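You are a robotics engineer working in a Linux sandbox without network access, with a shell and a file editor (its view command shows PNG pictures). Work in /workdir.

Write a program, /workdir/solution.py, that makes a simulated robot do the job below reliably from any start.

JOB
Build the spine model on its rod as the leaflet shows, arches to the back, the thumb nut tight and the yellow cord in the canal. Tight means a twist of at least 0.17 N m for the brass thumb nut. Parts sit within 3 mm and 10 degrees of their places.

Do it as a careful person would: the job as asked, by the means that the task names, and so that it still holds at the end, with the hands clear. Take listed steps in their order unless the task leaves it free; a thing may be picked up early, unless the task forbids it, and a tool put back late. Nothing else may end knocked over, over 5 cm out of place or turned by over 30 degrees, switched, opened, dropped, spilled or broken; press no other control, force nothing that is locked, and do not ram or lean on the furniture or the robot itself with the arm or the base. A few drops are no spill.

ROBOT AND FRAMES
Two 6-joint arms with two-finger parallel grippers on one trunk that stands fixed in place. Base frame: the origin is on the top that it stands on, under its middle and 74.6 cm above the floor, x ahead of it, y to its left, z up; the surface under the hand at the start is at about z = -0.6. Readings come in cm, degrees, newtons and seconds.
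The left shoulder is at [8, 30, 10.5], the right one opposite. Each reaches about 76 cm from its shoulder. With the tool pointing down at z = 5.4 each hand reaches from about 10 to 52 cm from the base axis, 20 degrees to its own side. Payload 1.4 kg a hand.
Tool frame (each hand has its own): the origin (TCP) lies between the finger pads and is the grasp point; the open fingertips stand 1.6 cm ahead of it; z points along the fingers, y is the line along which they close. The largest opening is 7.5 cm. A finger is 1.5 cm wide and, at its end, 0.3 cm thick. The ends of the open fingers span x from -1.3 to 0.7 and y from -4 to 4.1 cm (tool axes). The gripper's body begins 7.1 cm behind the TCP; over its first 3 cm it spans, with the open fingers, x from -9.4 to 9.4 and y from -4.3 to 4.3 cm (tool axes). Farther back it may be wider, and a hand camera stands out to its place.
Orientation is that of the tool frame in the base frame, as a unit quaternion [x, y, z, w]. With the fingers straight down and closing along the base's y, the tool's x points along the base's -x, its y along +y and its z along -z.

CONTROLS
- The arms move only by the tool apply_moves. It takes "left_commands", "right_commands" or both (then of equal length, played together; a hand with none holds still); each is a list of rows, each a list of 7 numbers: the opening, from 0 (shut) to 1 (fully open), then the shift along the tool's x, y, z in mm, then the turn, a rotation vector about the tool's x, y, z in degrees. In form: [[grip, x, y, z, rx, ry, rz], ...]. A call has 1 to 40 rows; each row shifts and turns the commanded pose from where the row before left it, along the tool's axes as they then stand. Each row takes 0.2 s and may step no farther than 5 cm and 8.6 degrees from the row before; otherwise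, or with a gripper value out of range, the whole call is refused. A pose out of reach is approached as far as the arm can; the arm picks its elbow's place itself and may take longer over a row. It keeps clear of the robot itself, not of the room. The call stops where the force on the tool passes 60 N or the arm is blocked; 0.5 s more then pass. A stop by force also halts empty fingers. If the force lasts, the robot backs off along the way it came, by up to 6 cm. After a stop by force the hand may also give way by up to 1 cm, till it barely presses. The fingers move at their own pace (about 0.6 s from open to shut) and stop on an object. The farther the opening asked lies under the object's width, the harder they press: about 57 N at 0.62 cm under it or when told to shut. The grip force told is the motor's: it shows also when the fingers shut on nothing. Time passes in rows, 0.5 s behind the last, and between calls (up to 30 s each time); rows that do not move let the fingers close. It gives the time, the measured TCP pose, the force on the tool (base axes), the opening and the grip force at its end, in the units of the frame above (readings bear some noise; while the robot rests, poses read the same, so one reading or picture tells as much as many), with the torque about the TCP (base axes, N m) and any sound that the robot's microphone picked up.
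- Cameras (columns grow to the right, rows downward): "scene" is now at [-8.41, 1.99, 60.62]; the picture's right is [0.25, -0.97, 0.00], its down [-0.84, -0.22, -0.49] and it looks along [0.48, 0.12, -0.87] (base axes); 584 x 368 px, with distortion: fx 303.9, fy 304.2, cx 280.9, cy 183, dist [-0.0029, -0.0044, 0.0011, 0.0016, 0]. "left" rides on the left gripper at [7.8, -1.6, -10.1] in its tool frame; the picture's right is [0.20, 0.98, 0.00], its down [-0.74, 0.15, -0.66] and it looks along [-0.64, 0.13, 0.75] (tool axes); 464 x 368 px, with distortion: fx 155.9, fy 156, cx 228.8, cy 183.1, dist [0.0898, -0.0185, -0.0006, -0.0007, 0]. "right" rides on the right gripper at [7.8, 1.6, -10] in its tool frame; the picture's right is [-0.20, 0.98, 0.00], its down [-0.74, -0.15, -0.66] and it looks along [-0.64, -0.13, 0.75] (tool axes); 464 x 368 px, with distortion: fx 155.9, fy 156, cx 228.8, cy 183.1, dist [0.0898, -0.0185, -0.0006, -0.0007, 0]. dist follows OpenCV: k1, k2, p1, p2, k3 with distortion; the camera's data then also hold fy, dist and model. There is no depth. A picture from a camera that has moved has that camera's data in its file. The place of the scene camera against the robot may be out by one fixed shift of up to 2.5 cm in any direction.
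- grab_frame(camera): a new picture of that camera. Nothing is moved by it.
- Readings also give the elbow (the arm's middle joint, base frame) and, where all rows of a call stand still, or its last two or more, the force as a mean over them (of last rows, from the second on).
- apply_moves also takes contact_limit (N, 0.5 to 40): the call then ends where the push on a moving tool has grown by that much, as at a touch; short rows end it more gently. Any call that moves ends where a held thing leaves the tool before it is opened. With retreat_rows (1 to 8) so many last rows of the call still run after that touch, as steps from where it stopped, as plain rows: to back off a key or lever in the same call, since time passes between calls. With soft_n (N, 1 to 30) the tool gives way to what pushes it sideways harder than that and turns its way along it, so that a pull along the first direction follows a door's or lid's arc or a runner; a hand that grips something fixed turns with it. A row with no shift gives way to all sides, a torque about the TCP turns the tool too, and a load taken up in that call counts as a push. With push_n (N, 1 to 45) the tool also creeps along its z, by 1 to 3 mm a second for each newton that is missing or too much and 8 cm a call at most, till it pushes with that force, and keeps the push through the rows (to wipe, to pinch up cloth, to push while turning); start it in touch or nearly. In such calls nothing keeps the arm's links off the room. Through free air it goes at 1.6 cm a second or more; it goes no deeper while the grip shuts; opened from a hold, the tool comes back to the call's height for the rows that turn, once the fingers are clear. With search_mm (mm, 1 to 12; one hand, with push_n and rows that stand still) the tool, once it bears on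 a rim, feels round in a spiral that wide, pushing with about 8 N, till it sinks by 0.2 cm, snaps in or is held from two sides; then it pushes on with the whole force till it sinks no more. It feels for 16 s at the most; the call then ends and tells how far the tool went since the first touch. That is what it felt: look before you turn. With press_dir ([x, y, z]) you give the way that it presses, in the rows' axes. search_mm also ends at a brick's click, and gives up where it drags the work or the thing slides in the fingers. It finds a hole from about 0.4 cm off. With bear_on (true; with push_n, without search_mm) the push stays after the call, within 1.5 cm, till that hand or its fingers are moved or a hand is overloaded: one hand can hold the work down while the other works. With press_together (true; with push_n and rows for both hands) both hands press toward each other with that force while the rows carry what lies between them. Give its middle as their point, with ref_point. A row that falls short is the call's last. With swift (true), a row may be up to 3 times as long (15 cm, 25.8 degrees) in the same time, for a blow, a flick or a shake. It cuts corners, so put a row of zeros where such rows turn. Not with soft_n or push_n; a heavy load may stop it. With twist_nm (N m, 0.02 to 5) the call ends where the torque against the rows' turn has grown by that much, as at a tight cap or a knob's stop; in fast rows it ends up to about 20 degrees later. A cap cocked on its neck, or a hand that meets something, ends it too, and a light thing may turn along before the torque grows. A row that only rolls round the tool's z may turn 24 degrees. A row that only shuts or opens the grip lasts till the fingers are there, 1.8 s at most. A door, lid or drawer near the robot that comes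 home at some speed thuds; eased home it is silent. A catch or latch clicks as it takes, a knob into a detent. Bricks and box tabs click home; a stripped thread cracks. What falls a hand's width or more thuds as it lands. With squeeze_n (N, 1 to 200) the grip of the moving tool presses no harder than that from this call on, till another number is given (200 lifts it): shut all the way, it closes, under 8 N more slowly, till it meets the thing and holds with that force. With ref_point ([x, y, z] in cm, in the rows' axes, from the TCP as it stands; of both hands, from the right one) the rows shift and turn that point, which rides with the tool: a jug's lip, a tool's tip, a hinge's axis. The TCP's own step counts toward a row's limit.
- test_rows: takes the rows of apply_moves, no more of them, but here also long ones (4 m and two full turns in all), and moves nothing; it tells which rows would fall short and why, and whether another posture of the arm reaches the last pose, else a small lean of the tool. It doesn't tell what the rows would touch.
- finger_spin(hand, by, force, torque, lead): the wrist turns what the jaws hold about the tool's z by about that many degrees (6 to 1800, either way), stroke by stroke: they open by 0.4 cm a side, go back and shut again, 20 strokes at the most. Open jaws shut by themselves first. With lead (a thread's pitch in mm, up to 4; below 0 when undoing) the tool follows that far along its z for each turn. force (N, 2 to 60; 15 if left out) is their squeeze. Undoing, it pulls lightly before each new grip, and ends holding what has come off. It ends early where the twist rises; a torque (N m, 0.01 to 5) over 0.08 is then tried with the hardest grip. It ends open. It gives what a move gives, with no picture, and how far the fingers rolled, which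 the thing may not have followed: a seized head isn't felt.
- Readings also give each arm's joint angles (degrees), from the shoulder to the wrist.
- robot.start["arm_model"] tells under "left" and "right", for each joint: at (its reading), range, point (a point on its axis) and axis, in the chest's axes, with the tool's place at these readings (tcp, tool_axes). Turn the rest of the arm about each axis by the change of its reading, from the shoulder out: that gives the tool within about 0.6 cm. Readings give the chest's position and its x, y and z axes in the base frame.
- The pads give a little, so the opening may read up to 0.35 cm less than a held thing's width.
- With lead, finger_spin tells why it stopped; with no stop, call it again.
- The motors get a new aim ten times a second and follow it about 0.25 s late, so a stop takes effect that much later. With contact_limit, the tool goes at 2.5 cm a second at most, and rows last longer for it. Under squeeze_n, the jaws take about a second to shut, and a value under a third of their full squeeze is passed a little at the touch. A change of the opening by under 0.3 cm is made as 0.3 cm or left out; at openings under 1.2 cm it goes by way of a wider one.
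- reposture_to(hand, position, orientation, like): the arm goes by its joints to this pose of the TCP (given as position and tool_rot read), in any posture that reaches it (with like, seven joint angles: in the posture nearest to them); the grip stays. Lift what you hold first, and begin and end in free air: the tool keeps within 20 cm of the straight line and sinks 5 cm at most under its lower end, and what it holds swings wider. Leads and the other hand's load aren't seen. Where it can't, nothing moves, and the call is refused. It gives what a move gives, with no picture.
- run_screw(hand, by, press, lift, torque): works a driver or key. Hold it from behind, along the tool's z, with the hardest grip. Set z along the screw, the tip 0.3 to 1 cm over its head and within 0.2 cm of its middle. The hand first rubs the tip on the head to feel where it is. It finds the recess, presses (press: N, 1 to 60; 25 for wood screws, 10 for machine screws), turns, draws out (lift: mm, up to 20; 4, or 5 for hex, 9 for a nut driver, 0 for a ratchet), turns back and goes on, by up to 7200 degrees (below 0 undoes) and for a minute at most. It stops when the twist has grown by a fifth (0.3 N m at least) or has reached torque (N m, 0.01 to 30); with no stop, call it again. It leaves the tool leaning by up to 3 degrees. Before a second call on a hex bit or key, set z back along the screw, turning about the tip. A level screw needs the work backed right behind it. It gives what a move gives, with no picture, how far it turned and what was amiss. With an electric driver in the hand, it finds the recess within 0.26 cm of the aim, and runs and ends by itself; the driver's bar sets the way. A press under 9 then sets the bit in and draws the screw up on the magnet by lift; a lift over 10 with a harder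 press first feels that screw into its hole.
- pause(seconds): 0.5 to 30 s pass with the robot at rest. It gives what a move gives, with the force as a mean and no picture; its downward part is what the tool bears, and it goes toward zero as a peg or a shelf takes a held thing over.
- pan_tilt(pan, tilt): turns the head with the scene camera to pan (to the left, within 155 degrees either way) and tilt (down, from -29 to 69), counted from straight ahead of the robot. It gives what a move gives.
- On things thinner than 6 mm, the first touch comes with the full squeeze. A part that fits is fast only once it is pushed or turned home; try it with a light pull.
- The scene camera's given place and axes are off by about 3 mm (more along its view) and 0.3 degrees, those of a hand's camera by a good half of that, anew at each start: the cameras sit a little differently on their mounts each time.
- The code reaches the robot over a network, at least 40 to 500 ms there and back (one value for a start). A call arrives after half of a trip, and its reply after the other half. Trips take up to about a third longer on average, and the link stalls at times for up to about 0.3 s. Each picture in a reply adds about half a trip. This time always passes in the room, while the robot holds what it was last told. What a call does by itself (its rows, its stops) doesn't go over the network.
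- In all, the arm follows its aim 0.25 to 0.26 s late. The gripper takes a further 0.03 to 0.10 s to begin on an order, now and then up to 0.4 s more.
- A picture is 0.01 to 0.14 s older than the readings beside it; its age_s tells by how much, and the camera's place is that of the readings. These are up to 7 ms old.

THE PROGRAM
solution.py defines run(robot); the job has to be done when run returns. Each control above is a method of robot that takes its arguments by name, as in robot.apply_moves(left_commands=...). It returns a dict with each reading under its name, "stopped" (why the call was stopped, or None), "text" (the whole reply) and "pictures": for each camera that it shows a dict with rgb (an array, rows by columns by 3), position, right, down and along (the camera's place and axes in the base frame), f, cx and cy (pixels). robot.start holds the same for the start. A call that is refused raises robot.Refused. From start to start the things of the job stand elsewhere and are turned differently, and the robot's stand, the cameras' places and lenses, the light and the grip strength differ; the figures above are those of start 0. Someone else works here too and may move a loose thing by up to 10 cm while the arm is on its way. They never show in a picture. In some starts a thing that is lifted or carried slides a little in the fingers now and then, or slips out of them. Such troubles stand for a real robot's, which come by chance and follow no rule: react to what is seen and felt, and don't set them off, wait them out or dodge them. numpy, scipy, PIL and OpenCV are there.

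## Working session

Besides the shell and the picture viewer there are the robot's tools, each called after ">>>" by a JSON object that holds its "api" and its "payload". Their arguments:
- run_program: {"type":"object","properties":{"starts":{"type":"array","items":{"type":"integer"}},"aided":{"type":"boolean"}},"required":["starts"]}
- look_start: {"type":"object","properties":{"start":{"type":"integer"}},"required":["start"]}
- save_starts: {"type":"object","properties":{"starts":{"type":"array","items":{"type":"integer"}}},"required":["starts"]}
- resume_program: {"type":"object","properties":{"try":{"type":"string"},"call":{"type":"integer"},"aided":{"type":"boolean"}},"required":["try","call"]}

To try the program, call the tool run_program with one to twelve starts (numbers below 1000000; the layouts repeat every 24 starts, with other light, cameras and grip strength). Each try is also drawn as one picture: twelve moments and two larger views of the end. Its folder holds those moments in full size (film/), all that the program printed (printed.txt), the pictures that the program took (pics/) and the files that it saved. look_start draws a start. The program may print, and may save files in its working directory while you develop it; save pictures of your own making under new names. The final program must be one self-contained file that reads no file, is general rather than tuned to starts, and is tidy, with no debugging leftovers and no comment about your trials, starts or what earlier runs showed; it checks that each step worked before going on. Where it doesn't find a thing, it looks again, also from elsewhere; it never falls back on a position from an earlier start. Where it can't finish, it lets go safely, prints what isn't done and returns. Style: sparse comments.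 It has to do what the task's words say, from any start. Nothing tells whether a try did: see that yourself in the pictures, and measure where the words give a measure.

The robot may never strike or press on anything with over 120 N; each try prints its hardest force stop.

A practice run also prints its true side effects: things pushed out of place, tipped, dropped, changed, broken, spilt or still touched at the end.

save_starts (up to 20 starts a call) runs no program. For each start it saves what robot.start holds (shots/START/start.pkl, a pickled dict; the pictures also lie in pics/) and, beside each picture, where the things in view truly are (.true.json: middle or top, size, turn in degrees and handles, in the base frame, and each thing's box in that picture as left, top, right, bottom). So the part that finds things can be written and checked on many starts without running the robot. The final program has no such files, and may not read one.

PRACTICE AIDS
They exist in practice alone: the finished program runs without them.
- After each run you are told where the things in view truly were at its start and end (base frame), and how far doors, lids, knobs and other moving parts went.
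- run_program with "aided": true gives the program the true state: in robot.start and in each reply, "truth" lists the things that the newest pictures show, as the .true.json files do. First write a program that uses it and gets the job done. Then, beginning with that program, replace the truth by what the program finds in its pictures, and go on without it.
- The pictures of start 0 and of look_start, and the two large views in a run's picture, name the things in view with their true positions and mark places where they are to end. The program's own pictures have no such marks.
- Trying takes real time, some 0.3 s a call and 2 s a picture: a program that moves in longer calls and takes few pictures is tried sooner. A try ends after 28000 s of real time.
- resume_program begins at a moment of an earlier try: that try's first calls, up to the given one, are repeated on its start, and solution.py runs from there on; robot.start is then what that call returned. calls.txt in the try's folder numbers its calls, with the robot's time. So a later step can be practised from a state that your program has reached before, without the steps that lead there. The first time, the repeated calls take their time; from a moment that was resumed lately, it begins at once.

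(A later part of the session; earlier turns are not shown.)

```bash
cd /workdir && cat src/h_rig.py src/i_plan.py
```

```text
PARK = np.array([0.0, -35, 90, 20, 90, 0])


class Rig:
    """Both arms and the cameras: moves through free air and keeps the world up to date."""

    def __init__(self, robot):
        self.robot, self.head = robot, Head()
        self.arms = [Arm(robot, side) for side in ("left", "right")]
        self.calibration = Calibration([arm.chain for arm in self.arms] + [self.head])
        self.world = self.held = None
        self.failed = []
        self.rng = np.random.default_rng(1)

    def balls(self, arm, q):
        body = Body(arm.chain, Arm.SPAN)
        return np.c_[body.centres(q), body.radii]

    def other(self, arm):
        return self.arms[arm is self.arms[0]]

    def gaps(self, arm, q, blocks, opening=Arm.SPAN):
        """Clearance at each posture, with the other arm parked."""
        gaps, possible = np.full(q.shape[:-1], -9.0), arm.chain.room(q) > 2
        if possible.any():
            gaps[possible] = Body(arm.chain, opening).clearance(q[possible], blocks, self.balls(self.other(arm), PARK))
        return gaps

    def mistrust(self, arm, q):
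        return sum(8.0 * (abs(q - bad).max(-1) < 14) for owner, bad in self.failed if owner is arm)

    def travel(self, arm, goal, alone=True):
        other = self.other(arm)
        if alone:
            self.park(other)
        load = self.held.balls() if self.held and self.held.grip.arm is arm else None
        body, others = Body(arm.chain, max(arm.opening, arm.grip * Arm.SPAN), load), self.balls(other, other.q)
        blocks = [b for b in self.world.obstacles() if b[-1] > 2.7]
        ends = np.array([arm.goal, goal])

        def gap(q):
            return np.minimum(body.clearance(q, blocks, others), body.height(q) - 2.0)

        def free(q):
            apart = abs(q[:, None] - ends).max(-1)
            trusted = (apart.min(-1) < 30) | (self.mistrust(arm, q) == 0)
            return trusted & (gap(q) > np.minimum(margin, (at_ends + margin / 30 * apart).min(-1)))

        at_ends = gap(ends) - 0.3
        for margin in (2.5, 1.0):
            corners = route(arm.chain, *ends, free)
            if corners:
                return self.swing(arm, arm.sweep(corners))
        raise Trouble("no free way for the arm")

    def swing(self, arm, path):
        """Follow a path; where the arm is stopped, note the place and go back."""
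        try:
            arm.follow(path[1:])
        except Trouble as trouble:
            p = arm.pose()[0]
            if isinstance(trouble, Knock):
                self.world.knocks.append(block(p, p[2] + 10, radius=6))
            if not arm.lost:
                self.failed.append((arm, arm.q))
                arm.follow(path[abs(path - arm.q).max(1).argmin()::-1])
            raise

    def park(self, arm):
        if abs(arm.q - PARK).max() > 3:
            self.travel(arm, PARK, alone=False)

    def rest(self):
        for arm in self.arms:
            self.park(arm)

    def fold(self, arm):
        """Draw the hand in over its own base and raise it, before anything is known of the table."""
        arm.sync()
        yaw = bearing(arm.pose()[0] - arm.chain.base)
        near = arm.chain.base * [1, 1, 0] + 20 * heading(yaw)
        corners = [arm.chain.joints(near + z * UP, attitude(yaw, tilt)) for z, tilt in ((16, 0), (32, 55))]
        arm.follow(arm.sweep(corners + [PARK])[1:])

    def masked(self, view, arms):
        balls = np.vstack([self.balls(arm, arm.q) for arm in arms])
        view.robot = frame_blocks(arms[0].chain, 12.0), balls * [1, 1, 1, 1.25]
        return view

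    def scene(self, pan=None, tilt=58):
        if pan is not None:
            self.robot.pan_tilt(pan=pan, tilt=tilt)
        return self.masked(View(self.robot.grab_frame(camera="scene")["pictures"]["scene"], self.head), self.arms)

    def shot(self, arm, q):
        if not self.held:
            arm.grip = 1.0
        self.travel(arm, q)
        return self.masked(arm.view(), [self.other(arm)])

    def tour(self, arm, postures):
        views, left = [], list(postures)
        while left:
            try:
                views.append(self.shot(arm, left.pop(int(abs(left - arm.q).max(1).argmin()))))
            except Trouble as trouble:
                print(f"A view is left out: {trouble}")
        return views

    def lookouts(self, arm, count, low, high):
        """Random free postures: bearing toward the other arm, reach, height, turn, tilt and lean."""
        way, reach, z, yaw, tilt, lean = self.rng.uniform(low, high, (count, 6)).T
        way = -arm.chain.mirror * way
        p = arm.chain.base * [1, 1, 0] + heading(way) * reach[:, None] + np.outer(z, UP)
        q = arm.chain.joints(p, attitude(way + yaw, tilt) @ turn(0, lean))
        return q[(self.gaps(arm, q, self.world.obstacles()) > 5) & (Body(arm.chain, Arm.SPAN).height(q) > 9)]

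    def survey(self):
        for arm in self.arms:
            self.fold(arm)
        views = [self.scene(pan) for pan in (40, -40, 0)]
        self.world = World(views)
        self.world.search(views)
        if set(FIXTURES) & set(self.world.missing()):
            views += [self.scene(*way) for way in ((20, 45), (-20, 66), (5, 58))]
            self.world.search(views, 0.55)
        if not self.world.all("stand"):
            raise Trouble("the stand is not in sight")
        return views

    def dance(self, arm, count):
        """Pictures from postures that differ as much as they can."""
        q = self.lookouts(arm, 500, (-20, 20, 11, -75, -10, -20), (65, 45, 26, 75, 50, 20))
        chosen = list(q[:1])
        while len(chosen) < min(count, len(q)):
            chosen.append(q[norm((q[:, None] - chosen) * [1, 1, 1, 1, 1, 0.5]).min(1).argmax()])
        return self.tour(arm, chosen)

    def calibrate(self, views, radii):
        for view in views:
            self.calibration.add(view)
        error = self.calibration.solve()
        for radius in radii:
            self.calibration.mark(self.world.review(self.calibration.views, radius))
            error = self.calibration.solve()
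        for arm in self.arms:
            own = [v for v in self.calibration.views if v.owner is arm.chain and v.opening > Arm.SPAN - 0.2]
            arm.middle[1] = finger_middle(own) if own else 0
        return error

    def hidden(self, eyes, points):
        """Whether something tall stands between the eyes and the points."""
        blocks = [b for b in self.world.blocks() + frame_blocks(self.arms[0].chain) if b[-1] > 2.7]
        return np.min([block_distance(points + t * (eyes - points), blocks) for t in np.linspace(0, 1, 12)], 0) < 1

    def eye(self, arm):
        return np.array([7.8, -1.6 * arm.chain.mirror, -10.05])

    def look(self, arm, thing, near, earlier):
        """A close, steep picture of the thing from a posture like near, along another line than the earlier ones."""
        sights = unit(np.array([(-0.25, 0, 1), (-0.53, 0, 1), (-0.25, 0.55, 1), (-0.25, -0.55, 1)]))
        grid = np.meshgrid(np.arange(0, 360, 15), (-15, 0, 15, 30, 45, 60), range(len(sights)), (17, 20, 25, 32))
        yaw, tilt, sight, distance = (a.ravel() for a in grid)
        rot = attitude(yaw, tilt)
        rays = apply(rot, sights[sight])
        eyes = thing.p + UP - rays * distance[:, None]
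        q = arm.chain.joints(eyes - rot @ self.eye(arm), rot)
        good = ((self.gaps(arm, q, self.world.obstacles()) > 1.8) & (Body(arm.chain, Arm.SPAN).height(q) > 3.6)
                & (rays[:, 2] < -0.4))
        cost = (distance / rays[:, 2] ** 2 + 0.2 * abs(q - near).max(1) + 40 * self.hidden(eyes, thing.p + UP)
                + 10 * abs(sights[sight, 1]) + 3 * self.mistrust(arm, q)
                + sum(60 * (rays @ unit(thing.p - v.p) > 0.88) for v in earlier))
        if not good.any():
            raise Trouble(f"no view of the {thing.kind}")
        arm.sync()
        return self.shot(arm, q[good][cost[good].argmin()])

    def outlooks(self, arm, cells):
        """Many free postures, each with how well it would show each of the cells."""
        q = self.lookouts(arm, 5000, (-115, 15, 12, -110, -30, -30), (115, 60, 34, 110, 45, 30))[:900]
        p, rot = arm.chain.pose(q)
        eyes = p + rot @ self.eye(arm)
        rays = cells - eyes[:, None]
        seen = (apply(unit(rays), rot @ [-0.42, 0, 0.91]) > 0.87) * (unit(rays)[..., 2] < -0.55) * np.minimum(32 / norm(rays), 1) ** 2
        i, k = seen.nonzero()
        seen[i, k] *= ~self.hidden(eyes[i], cells[k])
        return list(zip(seen, itertools.repeat(arm), q))

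    def explore(self):
        """Look with the hands at the least seen places on the table till all parts are found."""
        cells = vec(np.arange(-36, 37, 3), np.arange(-57, 58, 3)[:, None], 0.5).reshape(-1, 3)
        cells = cells @ turn(2, self.world.yaw).T + self.world.middle
        self.rest()
        views, unseen, options = [self.scene()], np.ones(len(cells)), []
        for _ in range(16):
            view = views[-1]
            self.world.search([view], SURE)
            if not self.world.lacking():
                return
            mask = cv2.erode(self.world.mask(view, *self.world.parts()), np.ones((13, 13)), borderValue=0)
            shown = cv2.remap(mask, view.project(cells)[None].astype(np.float32), None, cv2.INTER_NEAREST)[0]
            unseen *= 1 - 0.9 * shown * (unit(view.p - cells)[:, 2] > 0.45)
            options = options or [option for arm in self.arms for option in self.outlooks(arm, cells)]
            seen, arm, q = max(options, key=lambda option: option[0] @ unseen)
            unseen *= 1 - 0.5 * seen
            views += self.tour(arm, [q])
        self.world.search(views, 0.56)


RISE = 4.5
KNOB = (-1.55, 0, 1.4)
YAWS = np.arange(0.0, 360, 15)


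class Grip:
    """A way to hold a kind of part: across its body, or by a thin handle at a point of its own frame."""

    def __init__(self, arm, kind, twist, tilt, lean=0, handle=None, floor=0.0):
        self.arm, self.kind, self.twist, self.tilt = arm, kind, twist, tilt
        self.rot = attitude(twist, tilt) @ turn(0, lean)
        self.cost = abs(tilt) / 40 + abs(lean) / 10 + abs(wrap(twist, 90)) / 15 + 2 * bool(handle)
        if kind == "cord" and abs(twist) < 90:
            self.cost += max(20 - tilt, 0) / 3  # the fingers' broad side would meet the flange
        if kind == "disc" and 33 < abs(wrap(twist, 180)) < 68:
            self.cost += 24 + tilt / 5  # gripped aslant, the oval tends to squirt out
        self.square = twist % 180 == 0 and not lean and not handle
        forward = np.clip(tilt / 45, -1, 1)
        if handle or kind == "cord":
            self.least = self.width = 1.15 if kind == "cord" else 0.85
            self.place, lift = (handle or KNOB) - self.rot @ vec(0.3 * max(forward, 0), 0, 0.8), 0.25
        else:
            body = SHAPES[kind].solids[0][0]
            self.least, self.width = np.ptp(body[:, 0]), np.ptp(body @ heading(twist + 90))
            self.place = 0.25 * (kind == "nut") * forward * heading(twist) - self.rot @ vec(0.7 * forward, 0, 1.5)
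            lift = np.interp(tilt, (30, 55), (0.6, 1.25)) if kind in TIPS and not lean else 0.3 if kind == "nut" else 0.17
        self.opening = self.width + 1.3
        tips = self.place[2] + 1.6 * self.rot[2, 2] - abs(self.rot[2]) @ [0.7, self.opening / 2 + 0.3, 0]
        self.place += max(floor + lift - tips, 0) * UP - self.rot @ arm.middle

    def pose(self, p, yaw):
        return p + turn(2, yaw) @ self.place, turn(2, yaw) @ self.rot

    def joints(self, p, yaw):
        return self.arm.chain.joints(*self.pose(p, yaw))


def plain_ways(kind):
    twists = {360: (0, 180), 180: (0, 90), 0: (0,)}[SHAPES[kind].period]
    return list(itertools.product(twists, (-20, 0, 25, 50)))


def odd_ways(kind):
    tilts = (-38, -30, -20, 0, 12, 25, 36, 44, 51)
    if kind == "cord":
        return list(itertools.product((-25, 0, 25, 155, 180, 205), tilts, (-45, -30, -15, 0, 15, 30, 45)))
    if kind == "disc":
        return list(itertools.product((0, 14, 28, 45, 60, 73, 90, 107, 120, 135, 152, 166), tilts))
    if kind not in TIPS:
        return list(itertools.product([0], tilts, (-10, 0, 10)))
    twists, span = (-25, 0, 25, 155, 180, 205), VERTEBRAE[kind][3]
    ways = [*itertools.product(twists, tilts, (-14, 0, 14)), *itertools.product(twists, tilts, (-25, 0, 25), [(5.9, 0, 1.1)])]
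    for side in (-1, 1):
        process = (2.9, side * max(span / 2 - 0.5, 2.9), 1.4)
        ways += itertools.product(side * np.array([-60, -80, -100, -120]), tilts[3:], (-25, 0, 25), [process])
    return ways


def fine_ways(kind):
    return [(twist + a, tilt + b, *more) for twist, tilt, *more in odd_ways(kind) for a in (-4, 4) for b in (-3, 0)]


class Held:
    """A part in the fingers, with its origin and its axes in the tool frame."""

    def __init__(self, thing, grip):
        p, rot = grip.arm.pose()
        self.thing, self.grip = thing, grip
        self.offset = rot.T @ (thing.p - p) * [1, 0, 1] + grip.arm.middle
        self.axes = rot.T @ turn(2, thing.yaw)

    def balls(self):
        points = self.thing.shape.points
        rim = points[np.unique((points @ blob(1, 0).T).argmax(0))]
        return np.c_[rim @ self.axes.T + self.offset, np.full(len(rim), 0.3)]

    def firm(self):
        return 0.85 * self.grip.least - 0.4 < self.grip.arm.opening < self.grip.width + 0.7


class Handler(Rig):
    """Picks parts up and passes them over the table until the building arm can take them the right way."""

    builder = unfound = handled = None
    rod_known = stand_moved = False

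    @property
    def stand(self):
        return self.world.all("stand")[0]

    def stack(self):
        return [self.stand] + [t for t in self.world.things if t.p[2] >= SACRUM_TOP]

    def shift_stack(self, p, yaw):
        for thing in self.stack():
            thing.p[:2], thing.yaw = p[:2], yaw

    def refresh(self):
        """Check in a picture of the scene whether a part or the stand has been moved."""
        view = self.scene()
        self.world.track(view)
        found = locate(view, self.world.mask(view, self.stand), self.stand, 11, 32)
        if found.score > 0.74 and (norm(found.p - self.stand.p) > 1.2 or abs(found.yaw - self.stand.yaw) > 5):
            self.shift_stack(found.p, found.yaw)
            self.rod_known, self.stand_moved = False, True
            raise Trouble("the stand has moved")

    def effort(self, thing, grip, p, yaw):
        """How awkward the grip is on the thing if it lies at p, turned by yaw; infinite where it won't do."""
        arm = grip.arm
        q = grip.joints(p, yaw)
        room = arm.chain.room(q)
        gaps = self.gaps(arm, q, self.world.obstacles(thing, *self.beneath(thing)), grip.opening)
        effort = (np.interp(gaps, (0.1, 0.3, 1.2), (8, 3.6, 0)) + 0.3 * np.maximum(10 - room, 0) + ((q[..., 4] - 90) / 40) ** 2
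                  + (q[..., 5] / 90) ** 2 + (q[..., 0] / 95) ** 8 + (norm(p - arm.chain.base) / 51) ** 8 + self.mistrust(arm, q))
        return np.where((gaps > 0.05) & (room > 2.5), effort, np.inf)

    def beneath(self, thing):
        """The parts that the cord rests on or against."""
        if thing.kind != "cord" or thing not in self.world.things:
            return []
        line = thing.p + np.outer(np.arange(-2, 7, 0.5), heading(thing.yaw))
        return [t for t in self.world.parts() if t is not thing and block_distance(line, t.blocks()).min() < 0.5]

    def final_grips(self, kind):
        ways = {"vertebra": [(0, 55)], "cord": [(180, -20), (180, -8)]}.get(family(kind), [(0, 50)])
        return [Grip(self.builder, kind, *way) for way in ways]

    def free_spots(self, thing):
        """Places on the table, and for each of YAWS how crowded the thing would lie there."""
        blocks = self.world.blocks(thing) + frame_blocks(self.builder.chain)
        spots = vec(np.arange(10, 60, 3.5), np.arange(-49, 50, 3.5)[:, None], 0).reshape(-1, 3)
        spots = spots[(self.world.inset(spots) > 10) & (block_distance(spots, blocks) > 3.5)][:, None]
        points = thing.shape.points
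        outline = points[(points @ heading(YAWS[::2]).T).argmax(0)] * [1, 1, 0]
        gaps = block_distance(spots[:, None] + outline @ turn(2, -YAWS), blocks).min(-1)
        return spots, np.where(gaps > 1.5, np.maximum(4.5 - gaps, 0) + norm(spots - thing.p) / 40, np.inf)

    def plan(self, thing, direct=True):
        """The next grip on the thing, the turn of it that looks alike, and where to set it down if it must be."""
        copies = 360 // (thing.shape.period or 15)
        alike = np.arange(copies) * 360 / copies
        finals = self.final_grips(thing.kind)
        efforts = np.array([self.effort(thing, grip, thing.p, thing.yaw + alike) for grip in finals])
        if direct and efforts.min() < 7 and not self.beneath(thing):
            k, i = np.unravel_index(efforts.argmin(), efforts.shape)
            return finals[k], alike[i], None
        spots, crowding = self.free_spots(thing)
        rest = np.min([self.effort(thing, grip, spots, YAWS) for grip in finals], 0)
        rest = np.where(rest < 6, 2 * rest, np.inf)
        keep = np.union1d(np.r_[(rest + crowding).argmin(0), (rest + crowding).min(1).argsort()[:36:3]],
                          np.arange(0, len(spots), len(spots) // 12 + 1))
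        spots, crowding, rest = spots[keep], crowding[keep], rest[keep]
        plain = [Grip(arm, thing.kind, *way) for arm in self.arms for way in plain_ways(thing.kind)]
        reach = np.array([self.effort(thing, grip, spots, YAWS) + grip.cost for grip in plain])
        for _ in range(2):
            rest = np.minimum(rest, 14 + (reach + (reach + crowding + rest).min((1, 2), keepdims=True)).min(0))
            rest = np.tile(rest.reshape(len(spots), copies, -1).min(1), copies)
        best, floor = (np.inf, None), 0.55 * bool(self.beneath(thing))
        for ways, enough in ((plain_ways, 11), (odd_ways, 20), (fine_ways, 0)):
            grips = [Grip(arm, thing.kind, *way, floor=floor) for arm in self.arms for way in ways(thing.kind)]
            efforts = np.array([2 * self.effort(thing, grip, thing.p, thing.yaw + alike) + grip.cost for grip in grips])
            for k in efforts.min(1).argsort()[:12]:
                total = efforts[k].min() + self.effort(thing, grips[k], spots, YAWS) + crowding + rest
                if total.min() < best[0]:
                    spot, yaw = np.unravel_index(total.argmin(), total.shape)
                    best = total.min(), (grips[k], alike[efforts[k].argmin()], (spots[spot, 0], YAWS[yaw]))
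            if best[1] and efforts.min() < enough:
                break
        return best[1]

    def inspect(self, thing, grip, alike):
        """Take a close look at a part, and another if it is unclear; tell whether the grip still suits it."""
        views, found, q = [], Thing(thing.kind, thing.p), grip.joints(thing.p, thing.yaw + alike)
        while len(views) < 2 and found.score < 0.6:
            views.append(self.look(grip.arm, thing, q, views))
            mask = self.world.mask_for(views[-1], thing)
            fits = locate(views[-1], mask, thing, 2.5, 25), identify(views[-1], mask, thing, 4)
            found = strongest([found, *(fit for fit in fits if not self.world.taken(fit, thing))])
        mistaken = found.kind == "disc" and identify(views[-1], mask, Thing("vertebra", found.p), 1.5).score > max(found.score - 0.1, 0.62)
        if mistaken or found.score < (0.45 if thing.score > SURE and norm(found.p - thing.p) < 0.8 else 0.56):
            self.failed.append((grip.arm, q))
            self.world.drop(thing)
            self.world.search(views, SURE)
            return False
        same = norm(found.p - thing.p) < 2.5 and abs(found.yaw - thing.yaw) < 20
        thing.p, thing.yaw, thing.score = found.p, found.yaw, max(found.score, thing.score * same)
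        thing.colours = (thing.colours + found.colours) / 2 if same else found.colours
        self.world.name_vertebrae()
        return same and thing.kind == grip.kind and np.isfinite(self.effort(thing, grip, thing.p, np.array([thing.yaw + alike]))[0])

    def descend(self, arm, q):
        self.travel(arm, arm.chain.raised(q, [RISE])[0])
        arm.lower(q)

    def pick(self, thing, grip):
        arm = grip.arm
        arm.grip = min(grip.opening / Arm.SPAN, 1)
        self.descend(arm, grip.joints(thing.p, thing.yaw))
        arm.jaws(0, squeeze_n=25 if thing.kind == "cord" else 45)
        held = Held(thing, grip)
        if not held.firm():
            raise Trouble(f"the fingers missed the {thing.kind}")
        if grip.square:
            thing.gauged = arm.opening
            self.world.name_vertebrae()
        if thing.kind != grip.kind:
            raise Trouble(f"by its width this is not the {grip.kind} one")
        self.held, self.handled = held, thing
        self.world.things.remove(thing)
        arm.rise(RISE + 0.3)

    def holding(self):
        arm = self.held.grip.arm
        return arm.opening > self.held.grip.least / 2 and not arm.lost

    def put(self, p, yaw):
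        held, arm = self.held, self.held.grip.arm
        rot = held.grip.pose(p, yaw)[1]
        self.descend(arm, arm.chain.joints(p - rot @ held.offset + 0.05 * UP, rot))
        if not self.holding():
            raise Trouble(f"the {held.thing.kind} slipped out")
        self.release(arm.carried(held.offset) * [1, 1, 0], yaw)
        arm.rise(RISE)

    def release(self, p, yaw, play=1.3):
        held, arm = self.held, self.held.grip.arm
        held.thing.p, held.thing.yaw = p, yaw
        self.world.things.append(held.thing)
        self.held = None
        arm.jaws(arm.opening + play)

    def put_aside(self):
        thing, grip = self.held.thing, self.held.grip
        spots, crowding = self.free_spots(thing)
        efforts = self.effort(thing, grip, spots, YAWS) + crowding
        spot, yaw = np.unravel_index(efforts.argmin(), efforts.shape)
        self.put(*((spots[spot, 0], YAWS[yaw]) if np.isfinite(efforts.min()) else (thing.p, thing.yaw)))

    def next_move(self, kind):
        """The part to handle next on the way to holding one of this kind, and the plan for it."""
        parts, stand = self.world.parts(), self.stand
        wanted = sorted((t for t in parts if t.kind == kind),
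                        key=lambda t: (t is not self.handled, norm(t.p - stand.p - 10 * heading(stand.yaw))))
        choices = [(t, False) for t in parts if self.beneath(t)] + [(t, True) for t in wanted]
        for thing in wanted:
            choices += [(t, False) for t in sorted(parts, key=lambda t: norm(t.p - thing.p))[1:] if norm(t.p - thing.p) < 16]
        for thing, direct in choices:
            plan = self.plan(thing, direct)
            if plan:
                return thing, *plan
        self.failed.clear()
        self.world.things = [t for t in self.world.things if t not in wanted]
        raise Trouble(f"no way to take the {kind}" if wanted else f"the {kind} is not in sight")

    def fetch(self, kind):
        for _ in range(12):
            self.refresh()
            at_hand = any(t.kind == kind for t in self.world.parts())
            if self.world.lacking() and (self.world.lacking() != self.unfound or not at_hand):
                self.explore()
            self.unfound = self.world.lacking()
            thing, grip, alike, spot = self.next_move(kind)
            if self.inspect(thing, grip, alike):
                thing.yaw += alike
                self.pick(thing, grip)
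                if spot is None:
                    return
                self.put(*spot)
        raise Trouble(f"the {kind} does not come to hand")
```

```bash
cd /workdir && cat src/j_job.py src/g_world.py
```

```text
ORDER = [kind for colour in TIPS for kind in ("disc", colour)] + ["collar", "nut"]
THREAD_TOP, NUT_TOP, FLANGE_SEAT = 26.3, 27.05, 24.45
# how far behind the rod the cord belongs, and where its flange just clears the nut
CORD_PLACE, FLANGE_CLEAR = 2.8, 2.38
# twists as felt through the joints: surely tight enough, and at the nut's firm stop
TIGHT, SNUG = 0.26, 0.38


class Builder(Handler):
    """Builds the spine."""

    troubled = False

    @property
    def top(self):
        return SACRUM_TOP + sum(t.shape.height for t in self.stack()[1:])

    def prepare(self):
        views = self.survey()
        self.builder = min(self.arms, key=lambda arm: norm(arm.chain.base - self.stand.p + 12 * heading(self.stand.yaw)))
        views += self.dance(self.other(self.builder), 7) + self.dance(self.builder, 8)
        self.calibrate(views, (4.5, 3))
        self.find_rod(calibrate=True)

    def find_rod(self, calibrate=False, noise=0.0):
        arm, stand = self.builder, self.stand
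        side = bearing(stand.p - arm.chain.base) - 35 * arm.chain.mirror
        yaw, tilt, back, z = np.array([(stand.yaw, 25, 10, 15), (stand.yaw, 52, 7, 19), (stand.yaw, 52, 7, 29),
                                       (side, 45, 8, 28), (side, 30, 10, 17)]).T
        q = arm.chain.joints(stand.p - heading(yaw) * back[:, None] + np.outer(z, UP), attitude(yaw, tilt))
        views = self.tour(arm, q[self.gaps(arm, q, self.world.obstacles()) > 1.5])
        if calibrate:
            self.calibrate(views, (1.5,))
            self.world.revise(self.calibration.views)
        elif self.stand_moved:
            fits = [fit for _, fit in self.world.sightings(views, stand, 3)[0]] or [stand]
            self.shift_stack(np.median([t.p for t in fits], 0), np.median([t.yaw for t in fits]))
        if self.top < 20:
            piece = max(self.top + 1, 14), BAR_TOP - 0.8
        elif self.top < THREAD_TOP:
            piece = max(self.top, BAR_TOP) + 0.2, ROD_TOP - 0.2, 0.25
        else:
            piece = *self.world.all("collar")[0].p[2] + np.array([0.15, 0.8]), SHAPES["collar"].radius
        if len(views) > 1:
            place = rod_place(views, stand.p, stand.yaw, *piece)
            self.shift_stack(place - np.clip(place - stand.p, -noise, noise), stand.yaw)
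        self.rod_known, self.stand_moved = True, False

    def upright(self, z):
        """The tool's axes with the held part at height z; low down, the gripper leans clear of the rod."""
        return attitude(self.stand.yaw, np.interp(z, (15, 21), (55, self.held.grip.tilt)))

    def probe(self, point, rot, offset, tolerance, depth):
        """Let a point of the tool down onto this place; give how far it sinks in."""
        arm = self.builder
        arm.hover(point + 0.4 * UP, rot, offset, tolerance)
        arm.shift((point[2] - depth - arm.carried(offset)[2]) * UP, step=0.3)
        return point[2] - arm.carried(offset)[2]

    def thread(self):
        """Feel for the pin with the held part's hole, always at the likeliest place that is left."""
        arm, held = self.builder, self.held
        catch, count = (0.1, 26) if held.thing.kind in ("collar", "nut") else (0.2, 12)
        rot = self.upright(ROD_TOP)
        self.travel(arm, arm.chain.joints(self.stand.p + (ROD_TOP + 2.5) * UP - rot @ held.offset, rot))
        self.rod_known = False
        self.refresh()
        steps = np.arange(-48, 49) * catch / 6
        spots = vec(steps, steps[:, None], 0)
        chance = (1 + (steps[:, None] / (0.2 + catch)) ** 2) ** -3 / (1 + (steps / (0.1 + catch)) ** 2)
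        spots = spots @ turn(2, -self.stand.yaw) + self.stand.p - 0.05 * heading(bearing(self.stand.p - arm.chain.base))
        for _ in range(count):
            spot = spots.reshape(-1, 3)[ndimage.gaussian_filter(chance, 3).argmax()]
            depth = self.probe(spot + ROD_TOP * UP, rot, held.offset, 0.06 + catch / 4, 0.9)
            if depth < -0.5 or not self.holding():
                raise Trouble(f"the {held.thing.kind} has slid in the fingers")
            if 0.3 < depth < 0.7:
                arm.shift(-0.6 * UP, step=0.3)
            if arm.carried(held.offset)[2] < ROD_TOP - 0.7:
                self.rod_known = True
                return
            felt = np.linspace(spot, arm.carried(held.offset), 4)[:, None, None]
            chance *= 1 - 0.92 * np.exp(-(norm((spots - felt)[..., :2]).min(0) / catch) ** 4)
            arm.shift(1.5 * UP)
        raise Trouble(f"the {held.thing.kind} does not find the rod")

    def slide(self, seat):
        """Guide the held part down the rod to its seat, in stages."""
        arm, offset = self.builder, self.held.offset
        p, rot = arm.target()
        point = p + rot @ offset
        z = arm.carried(offset)[2]
        lag = point[2] - z
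        while z > seat:
            z = max(seat, z - (3 if z > BAR_TOP else 6))
            rot = self.upright(z)
            arm.line(vec(*point[:2], z + lag) - rot @ offset, rot, step=0.9)
            if arm.carried(offset)[2] > z + 0.9:
                raise Trouble(f"the {self.held.thing.kind} sticks on the rod")

    def mount(self, kind, layer):
        if len(self.stack()) > layer:
            return
        if not self.rod_known:
            self.find_rod()
        self.fetch(kind)
        self.thread()
        for _ in range(4):
            try:
                if self.holding():
                    self.slide(THREAD_TOP - 0.3 if kind == "nut" else self.top - 0.15)
                break
            except Trouble as trouble:
                # once on the flat bar, a part would jam if it were pulled back up
                if self.holding() and self.builder.carried(self.held.offset)[2] > BAR_TOP - 1:
                    raise
                print(f"Trouble: {trouble}")
        self.release(self.stand.p + self.top * UP, self.stand.yaw)
        self.builder.shift(UP - 5 * heading(self.stand.yaw))

    def wind(self, grip, yaw, **options):
        """Turn the hand about the rod to this heading."""
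        now = bearing(self.builder.target()[1][:, 2])
        yaws = np.linspace(now, yaw, int(abs(now - yaw) / 7.7) + 2)[1:]
        self.builder.follow(grip.joints(self.world.all("nut")[0].p, yaws), **options)

    def grasp_nut(self, grip):
        self.builder.jaws(0, squeeze_n=200)
        if abs(self.builder.opening - grip.width) > 0.6:
            raise Trouble("the fingers missed the nut")

    def twist(self):
        """The torque about the rod that the hand bears at rest."""
        arm = self.builder
        arm.read(self.robot.pause(seconds=0.5))
        lever = (arm.pose()[0] - self.stand.p) / 100
        return (arm.reply[arm.side + "_wrist_torque"] + np.cross(lever, arm.reply[arm.side + "_ft_force"]))[2]

    def stroke(self, grip, first, last, limit):
        """Spin the nut on through one long stroke; tell whether it resisted."""
        arm, resisted = self.builder, False
        self.wind(grip, first)
        self.grasp_nut(grip)
        try:
            self.wind(grip, last, twist_nm=limit)
        except Trouble as trouble:
            resisted = "torque" in str(trouble)
            if not resisted:
                raise
        arm.jaws(grip.opening)
        arm.sync()
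        return resisted

    def snug(self, grip, yaw):
        """Turn the nut in small steps, pressing the stand down by it; give the twists beyond the joints' friction."""
        arm, nut = self.builder, self.world.all("nut")[0]
        self.wind(grip, yaw + 31)
        self.wind(grip, yaw + 24)
        friction, felt = self.twist(), [0]
        self.grasp_nut(grip)
        for step in range(24, -28, -3):
            arm.bear(grip.joints(nut.p, yaw + step), nut.p, -10 * UP, -np.clip(felt[-1], 0, TIGHT) * UP)
            felt.append(self.twist() - friction)
            if felt[-1] > SNUG or sum(np.greater(felt, TIGHT)) > 7:
                break
        arm.send([arm.q])
        arm.jaws(grip.opening)
        arm.sync()
        return felt

    def tighten(self):
        """Spin the nut down clockwise until it resists, then draw it tight."""
        arm, nut = self.builder, self.world.all("nut")[0]
        grip = Grip(arm, "nut", 0, 55, floor=0.15)
        grip.place[0] += 0.15  # the pads cover the whole of two flats
        yaw = bearing(nut.p - arm.chain.base)
        yaws = yaw + 7.6 * np.arange(7, -8, -1)
        path = grip.joints(nut.p, yaws)
        yaws = yaws[(arm.chain.room(path) > 4) & (self.gaps(arm, path, self.world.obstacles(*self.stack())) > 0.3)]
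        arm.grip = grip.opening / Arm.SPAN
        self.travel(arm, grip.joints(nut.p + UP - 4 * heading(yaw), yaw))
        arm.line(*grip.pose(nut.p, yaw))
        twists = [0]
        for _ in range(45):
            if self.stroke(grip, yaws[0], yaws[-1], min(0.2 + 0.0015 * len(twists), 0.35)):
                twists += self.snug(grip, yaw)
            if twists[-1] > SNUG or sum(np.greater(twists, TIGHT)) > 7:
                break
        else:
            raise Trouble("the nut does not get tight")
        arm.line(*grip.pose(nut.p + UP - 4 * heading(yaw), yaw))

    def gauge(self, rot, flange):
        """Feel how far behind the rod the cord's flange slips past the nut."""
        arm, back = self.builder, heading(self.stand.yaw)
        near, far, aim = 1.0, 4.2, FLANGE_CLEAR + 0.1
        for _ in range(8):
            passed = self.probe(self.stand.p + aim * back + (NUT_TOP + 0.15) * UP, rot, flange, 0.1, 0.6) > 0.35
            at = (arm.carried(flange) - self.stand.p) @ back
            near, far = (near, min(far, at)) if passed else (max(near, at), far)
            arm.shift(1.3 * UP)
            if far - near < 0.2:
                return (near + far) / 2
            aim += np.clip((near + far) / 2 - at, -0.25, 0.25)
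        raise Trouble("the cord's flange does not find the nut's edge")

    def insert_cord(self):
        self.refresh()
        self.find_rod(noise=0.1)
        self.fetch("cord")
        arm, held, stand, back = self.builder, self.held, self.stand, heading(self.stand.yaw)
        seat = stand.p + CORD_PLACE * back + FLANGE_SEAT * UP
        flange, along = held.offset + held.axes @ (1.2 * UP), held.axes @ turn(1, CORD_SLOPE)[:, 0]
        rot = attitude(stand.yaw, np.degrees(np.arctan2(along[0], along[2])))

        def check(height):
            if arm.carried(flange)[2] > seat[2] + height + 0.6:
                raise Trouble("the cord sticks in the canal")

        self.travel(arm, arm.chain.joints(seat + 10 * UP - rot @ flange, rot))
        arm.hover(seat + 8 * UP - 0.2 * back, rot, flange, 0.12)
        for height in (5.5, 3.8):
            arm.shift((seat[2] + height - arm.carried(flange)[2]) * UP, step=0.6)
            check(height)
        flange = flange + (FLANGE_CLEAR - self.gauge(rot, flange)) * back @ rot
        arm.hover(seat + 1.7 * UP, rot, flange, 0.07)
        check(1.7)
        self.release(seat, stand.yaw, 0.9)
        arm.shift(3 * UP, step=0.8)

    def lay_cord(self):
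        if self.stack()[-1].kind != "cord":
            self.insert_cord()
        self.rest()
        cord, view = self.stack()[-1], self.scene()
        knob = cv2.getRectSubPix(view.rgb, (7, 3), view.project(cord.p + 1.8 * UP).tolist()) + 1.0
        if np.percentile(knob[..., 2] / knob[..., 1], 25) > 0.86:
            self.world.things.remove(cord)
            raise Trouble("the cord's yellow knob does not show above the canal")

    def withdraw(self, arm):
        """Move a hand clear of the rod and the table."""
        arm.sync()
        p, rot = arm.pose()
        at_rod = norm((p - self.stand.p)[:2]) < 4.5 and p[2] > SACRUM_TOP
        if at_rod and self.held:
            lowest = (self.held.balls()[:, :3] @ rot[2]).min()
            arm.shift(max(ROD_TOP + 1.5 - lowest - p[2], 0) * UP, step=0.9)
        elif at_rod and self.top < THREAD_TOP:
            arm.shift(UP - 5 * unit(rot[:, 2] * [1, 1, 0]))
        elif at_rod or p[2] < 6:
            arm.rise(RISE + 1)

    def recover(self):
        """Get the hands clear after a step went wrong, and set down what they still hold."""
        if self.held and not self.holding():
            self.held = None
        for arm in self.arms:
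            arm.bias = np.zeros(3)
            if self.builder and abs(arm.q - PARK).max() > 3:
                self.failed.append((arm, arm.q))
                if not self.held:
                    arm.jaws(arm.opening + 1.2)
                self.withdraw(arm)
        if self.held:
            self.put_aside()
        if self.builder:
            self.rest()

    def attempt(self, step, *arguments):
        for _ in range(8):
            try:
                if self.troubled:
                    self.recover()
                self.troubled = False
                step(*arguments)
                return True
            except Exception as trouble:
                self.troubled = True
                print(f"Trouble: {trouble}")
        return False


def run(robot):
    job = Builder(robot)
    steps = [("finding the parts", job.prepare),
             *[(f"mounting the {kind}", job.mount, kind, layer) for layer, kind in enumerate(ORDER, 1)],
             ("tightening the nut", job.tighten), ("laying the cord", job.lay_cord)]
    while steps and job.attempt(*steps[0][1:]):
        del steps[0]
    undone = [step[0] for step in steps] + ([] if job.attempt(job.rest) else ["parking the hands"])
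    print(f"Not done: {', '.join(undone)}." if undone else "The model is built.")


STOCK = {"stand": 1, "leaflet": 1, "holder": 1, "vertebra": 6, "nut": 1, "cord": 1, "disc": 6, "collar": 1}
FIXTURES, SMALL = ("stand", "leaflet", "holder"), ("nut", "cord", "disc", "collar")
TABLE_SIZE = np.array([80, 120])
SURE = 0.7


def table_pose(views):
    """The middle and the yaw of the rectangle along whose edges the top's green falls off most."""
    centre, half, falls, fits = vec(35, 0, 0), 120, 0, []
    for view in views:
        image, valid, _ = overhead(view, open_pixels(view, []), centre, half, 1.0)
        slopes = np.clip(np.gradient(np.log(image + 10) @ [-0.6, 1, -0.4]), -0.06, 0.06) * cv2.erode(valid, None)
        falls = falls - np.gradient(slopes[0], axis=0) - np.gradient(slopes[1], axis=1)
    for yaw in range(-45, 45):
        inside = cv2.blur(ndimage.rotate(cv2.GaussianBlur(falls, (0, 0), 2), yaw, reshape=False, order=1), (TABLE_SIZE + 1).tolist())
        fits.append((inside.max(), yaw, np.unravel_index(inside.argmax(), inside.shape)))
    _, yaw, (y, x) = max(fits)
    return centre + turn(2, yaw) @ vec(x - half, y - half, 0), yaw


def shows(view, mask, thing):
    eye = view.p - thing.p
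    if unit(eye)[2] < 0.45 or norm(eye) / view.matrix[0, 0] > 0.3 + 0.01 * thing.shape.radius:
        return False
    pixels = view.project(thing.placed(thing.shape.points))[None].astype(np.float32)
    return cv2.remap(mask, pixels, None, cv2.INTER_NEAREST).mean() > (0.7 if thing.kind in FIXTURES else 0.92)


def hue(colour):
    return bearing(colour @ np.array([[1, 0], [-0.5, 0.866], [-0.5, -0.866]]))


class World:
    """What is known to lie on the table."""

    def __init__(self, views):
        self.middle, self.yaw = table_pose(views)
        self.things, self.refuted, self.knocks = [], [], []

    def all(self, kind):
        return [t for t in self.things if kind in (t.kind, family(t.kind))]

    def parts(self):
        return [t for t in self.things if t.kind not in FIXTURES and t.p[2] < SACRUM_TOP / 2]

    def missing(self):
        return [kind for kind, count in STOCK.items() if len(self.all(kind)) < count]

    def lacking(self):
        return [kind for kind in self.missing() if kind not in FIXTURES]

    def inset(self, points):
        """How far inside the table's edge the points lie."""
        return (TABLE_SIZE / 2 - abs((points - self.middle) @ turn(2, self.yaw))[..., :2]).min(-1)

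    def blocks(self, *skip):
        return [b for t in self.things if t not in skip for b in t.blocks()]

    def obstacles(self, *skip):
        left = heading(self.yaw + 90)
        furniture = [block(self.middle + side * left, top, self.yaw, (99, 50)) for side, top in ((-112, 99), (120, 15))]
        return self.blocks(*skip) + furniture + self.knocks

    def mask(self, view, *skip):
        key = np.array(self.blocks(*skip)).tobytes()
        if key not in view.masks:
            view.masks = dict(list(view.masks.items())[-2:])
            view.masks[key] = open_pixels(view, [t for t in self.things if t not in skip])
        return view.masks[key]

    def mask_for(self, view, thing):
        """Where nothing can hide the thing; of the parts, only the cord can lie on a disc."""
        if thing.kind in FIXTURES:
            return self.mask(view, *[t for t in self.things if t.p[2] < SACRUM_TOP])
        return self.mask(view, *[t for t in self.parts() if (t.kind, thing.kind) != ("cord", "disc")])

    def seeds(self, view, mask, kind):
        """The places on the table that stand out most in the thing's own colour."""
        shape, cell = SHAPES[kind], 0.5
        image, valid, points = overhead(view, mask, self.middle + shape.height * UP, 150, cell)
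        rays = view.p - points
        valid = (valid > 0) & (self.inset(points) > 1) & (unit(rays)[..., 2] > 0.35) & (norm(rays) < 0.45 * view.matrix[0, 0])
        if not valid.any():
            return []
        table = np.median(image[valid], 0)
        image[~valid] = table
        ground = table if kind in FIXTURES else cv2.medianBlur(image.astype(np.uint8), 31)
        likeness = ((image - ground) @ OPPONENT) @ unit((shape.colours[TOP] - shape.colours[TABLE]) @ OPPONENT)
        likeness = cv2.GaussianBlur(likeness, (0, 0), min(0.25 * shape.width, 4) / cell + 0.5) * valid
        peaks = (likeness == ndimage.maximum_filter(likeness, int(shape.radius / cell) + 5)) & (likeness > 4)
        return points[peaks][np.argsort(-likeness[peaks])[:4 if kind in FIXTURES else 2 * STOCK[kind] + 6]] * [1, 1, 0]

    def candidates(self, view, kind):
        mask = self.mask(view, *self.things if kind == "leaflet" else ())
        radius = {"stand": 8, "leaflet": 20, "cord": 4}.get(kind, 0.6 * SHAPES[kind].width)
        for p in self.seeds(view, self.mask(view), kind):
            thing = locate(view, mask, Thing(kind, p, self.yaw), radius, 32 if kind in ("stand", "leaflet") else 180)
            if kind == "leaflet":
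                thing = locate(view, mask, thing, 12, 16)  # its outline changes with the place it is seen at
            if thing.score > 0.45:
                thing = identify(view, mask, thing, 3) if kind == "vertebra" else thing
                thing.score -= max(0.55 - unit(view.p - thing.p)[2], 0)
                yield thing

    def taken(self, found, *skip):
        """Whether another thing of its family is known to lie there."""
        return any(norm(t.p - found.p) < 2.6 for t in self.all(family(found.kind)) if t not in skip)

    def seek(self, views, kind, least):
        found = [list(self.candidates(view, kind)) for view in views]

        def backing(thing):
            return sum(sorted(max([t.score for t in seen if norm(t.p - thing.p) < 3], default=0) for seen in found)[-3:])

        for thing in sorted(itertools.chain(*found), key=lambda t: -t.score - 0.2 * backing(t)):
            doubt = 0.1 * sum(family(t.kind) == kind and norm(t.p - thing.p) < 4 for t in self.refuted)
            blocks = self.blocks(*[t for t in self.things if {t.kind, kind} == {"cord", "disc"}])
            apart = block_distance(thing.p, blocks + views[0].robot[0]) > (3 if kind in FIXTURES else -0.4)
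            if kind == "leaflet":
                apart = apart and all(block_distance(t.p, thing.blocks()) > 6 for t in self.all("stand"))
            if kind in self.missing() and thing.score > least + doubt and apart and not self.taken(thing):
                good, shown = self.sightings(views, thing, 2)
                if len(good) >= 0.4 * shown or kind in FIXTURES:
                    self.things.append(thing)

    def search(self, views, least=0.62):
        """Look for the missing things in these pictures, the large ones and the sure fits first."""
        for kind in self.missing():
            self.seek(views, kind, SURE if kind in SMALL else least)
        for kind in self.missing():
            if kind in SMALL and least < SURE:
                self.seek(views, kind, least)
        self.name_vertebrae()

    def sightings(self, views, thing, radius):
        """The good fits of a thing in the pictures that should show it, and the number of these pictures."""
        masks = [self.mask_for(view, thing) for view in views]
        fits = [(v, locate(v, mask, thing, radius, 16)) for v, mask in zip(views, masks) if shows(v, mask, thing)]
        return [(view, fit) for view, fit in fits if fit.score > 0.55], len(fits)

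    def review(self, views, radius):
        """Place each thing by all the pictures that should show it; drop a part where most of them don't."""
        sightings = []
        for thing in list(self.things):
            good, shown = self.sightings(views, thing, radius)
            if len(good) <= 0.39 * shown and thing.kind not in FIXTURES:
                self.things.remove(thing)
            elif good:
                weights = [(t.score - 0.5) * (v.matrix[0, 0] * v.p[2] / norm(v.p - t.p) ** 2) ** 2 for v, t in good]
                for name in ("p", "yaw", "score", "colours"):
                    setattr(thing, name, np.average([getattr(t, name) for _, t in good], 0, weights))
                sightings.append(good)
                if self.taken(thing, thing):
                    self.things.remove(thing)
        self.name_vertebrae()
        return sightings

    def revise(self, views):
        """Forget the doubtful parts and look for them anew."""
        self.review(views, 1.0)
        self.things = [t for t in self.things if t.kind in FIXTURES or t.score > SURE]
        self.search(views)

    def track(self, view):
        """Follow the parts that this picture shows to have been moved."""
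        for thing in self.parts():
            mask = self.mask_for(view, thing)
            if shows(view, mask, thing) and locate(view, mask, thing, 1.5, 16).score < 0.5:
                found = locate(view, self.mask(view, thing), thing, 11)
                if found.score > SURE and not self.taken(found, thing):
                    thing.p, thing.yaw = found.p, found.yaw

    def drop(self, thing):
        self.things.remove(thing)
        self.refuted.append(thing)

    def name_vertebrae(self):
        bones = [t for t in self.parts() if family(t.kind) == "vertebra"]
        names = [name for name in TIPS if all(t in bones for t in self.all(name))]
        misfit = np.zeros((len(bones), len(names)))
        for row, bone in zip(misfit, bones):
            tip = bone.colours[TIP] * BONE / np.maximum(bone.colours[EXTRA] + bone.colours[TOP], 20)
            trust = min(np.ptp(tip) / 25, 1) * np.clip(4 * bone.score - 2, 0.2, 1)
            row += [trust * np.log1p((wrap(hue(tip) - hue(TIPS[name])) / 10) ** 2) for name in names]
            if bone.gauged:
                row += [2 * min(((bone.gauged - VERTEBRAE[name][0]) / 0.13) ** 2, 2) for name in names]
        for i, k in zip(*linear_sum_assignment(misfit)):
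            bones[i].kind = names[k]
```

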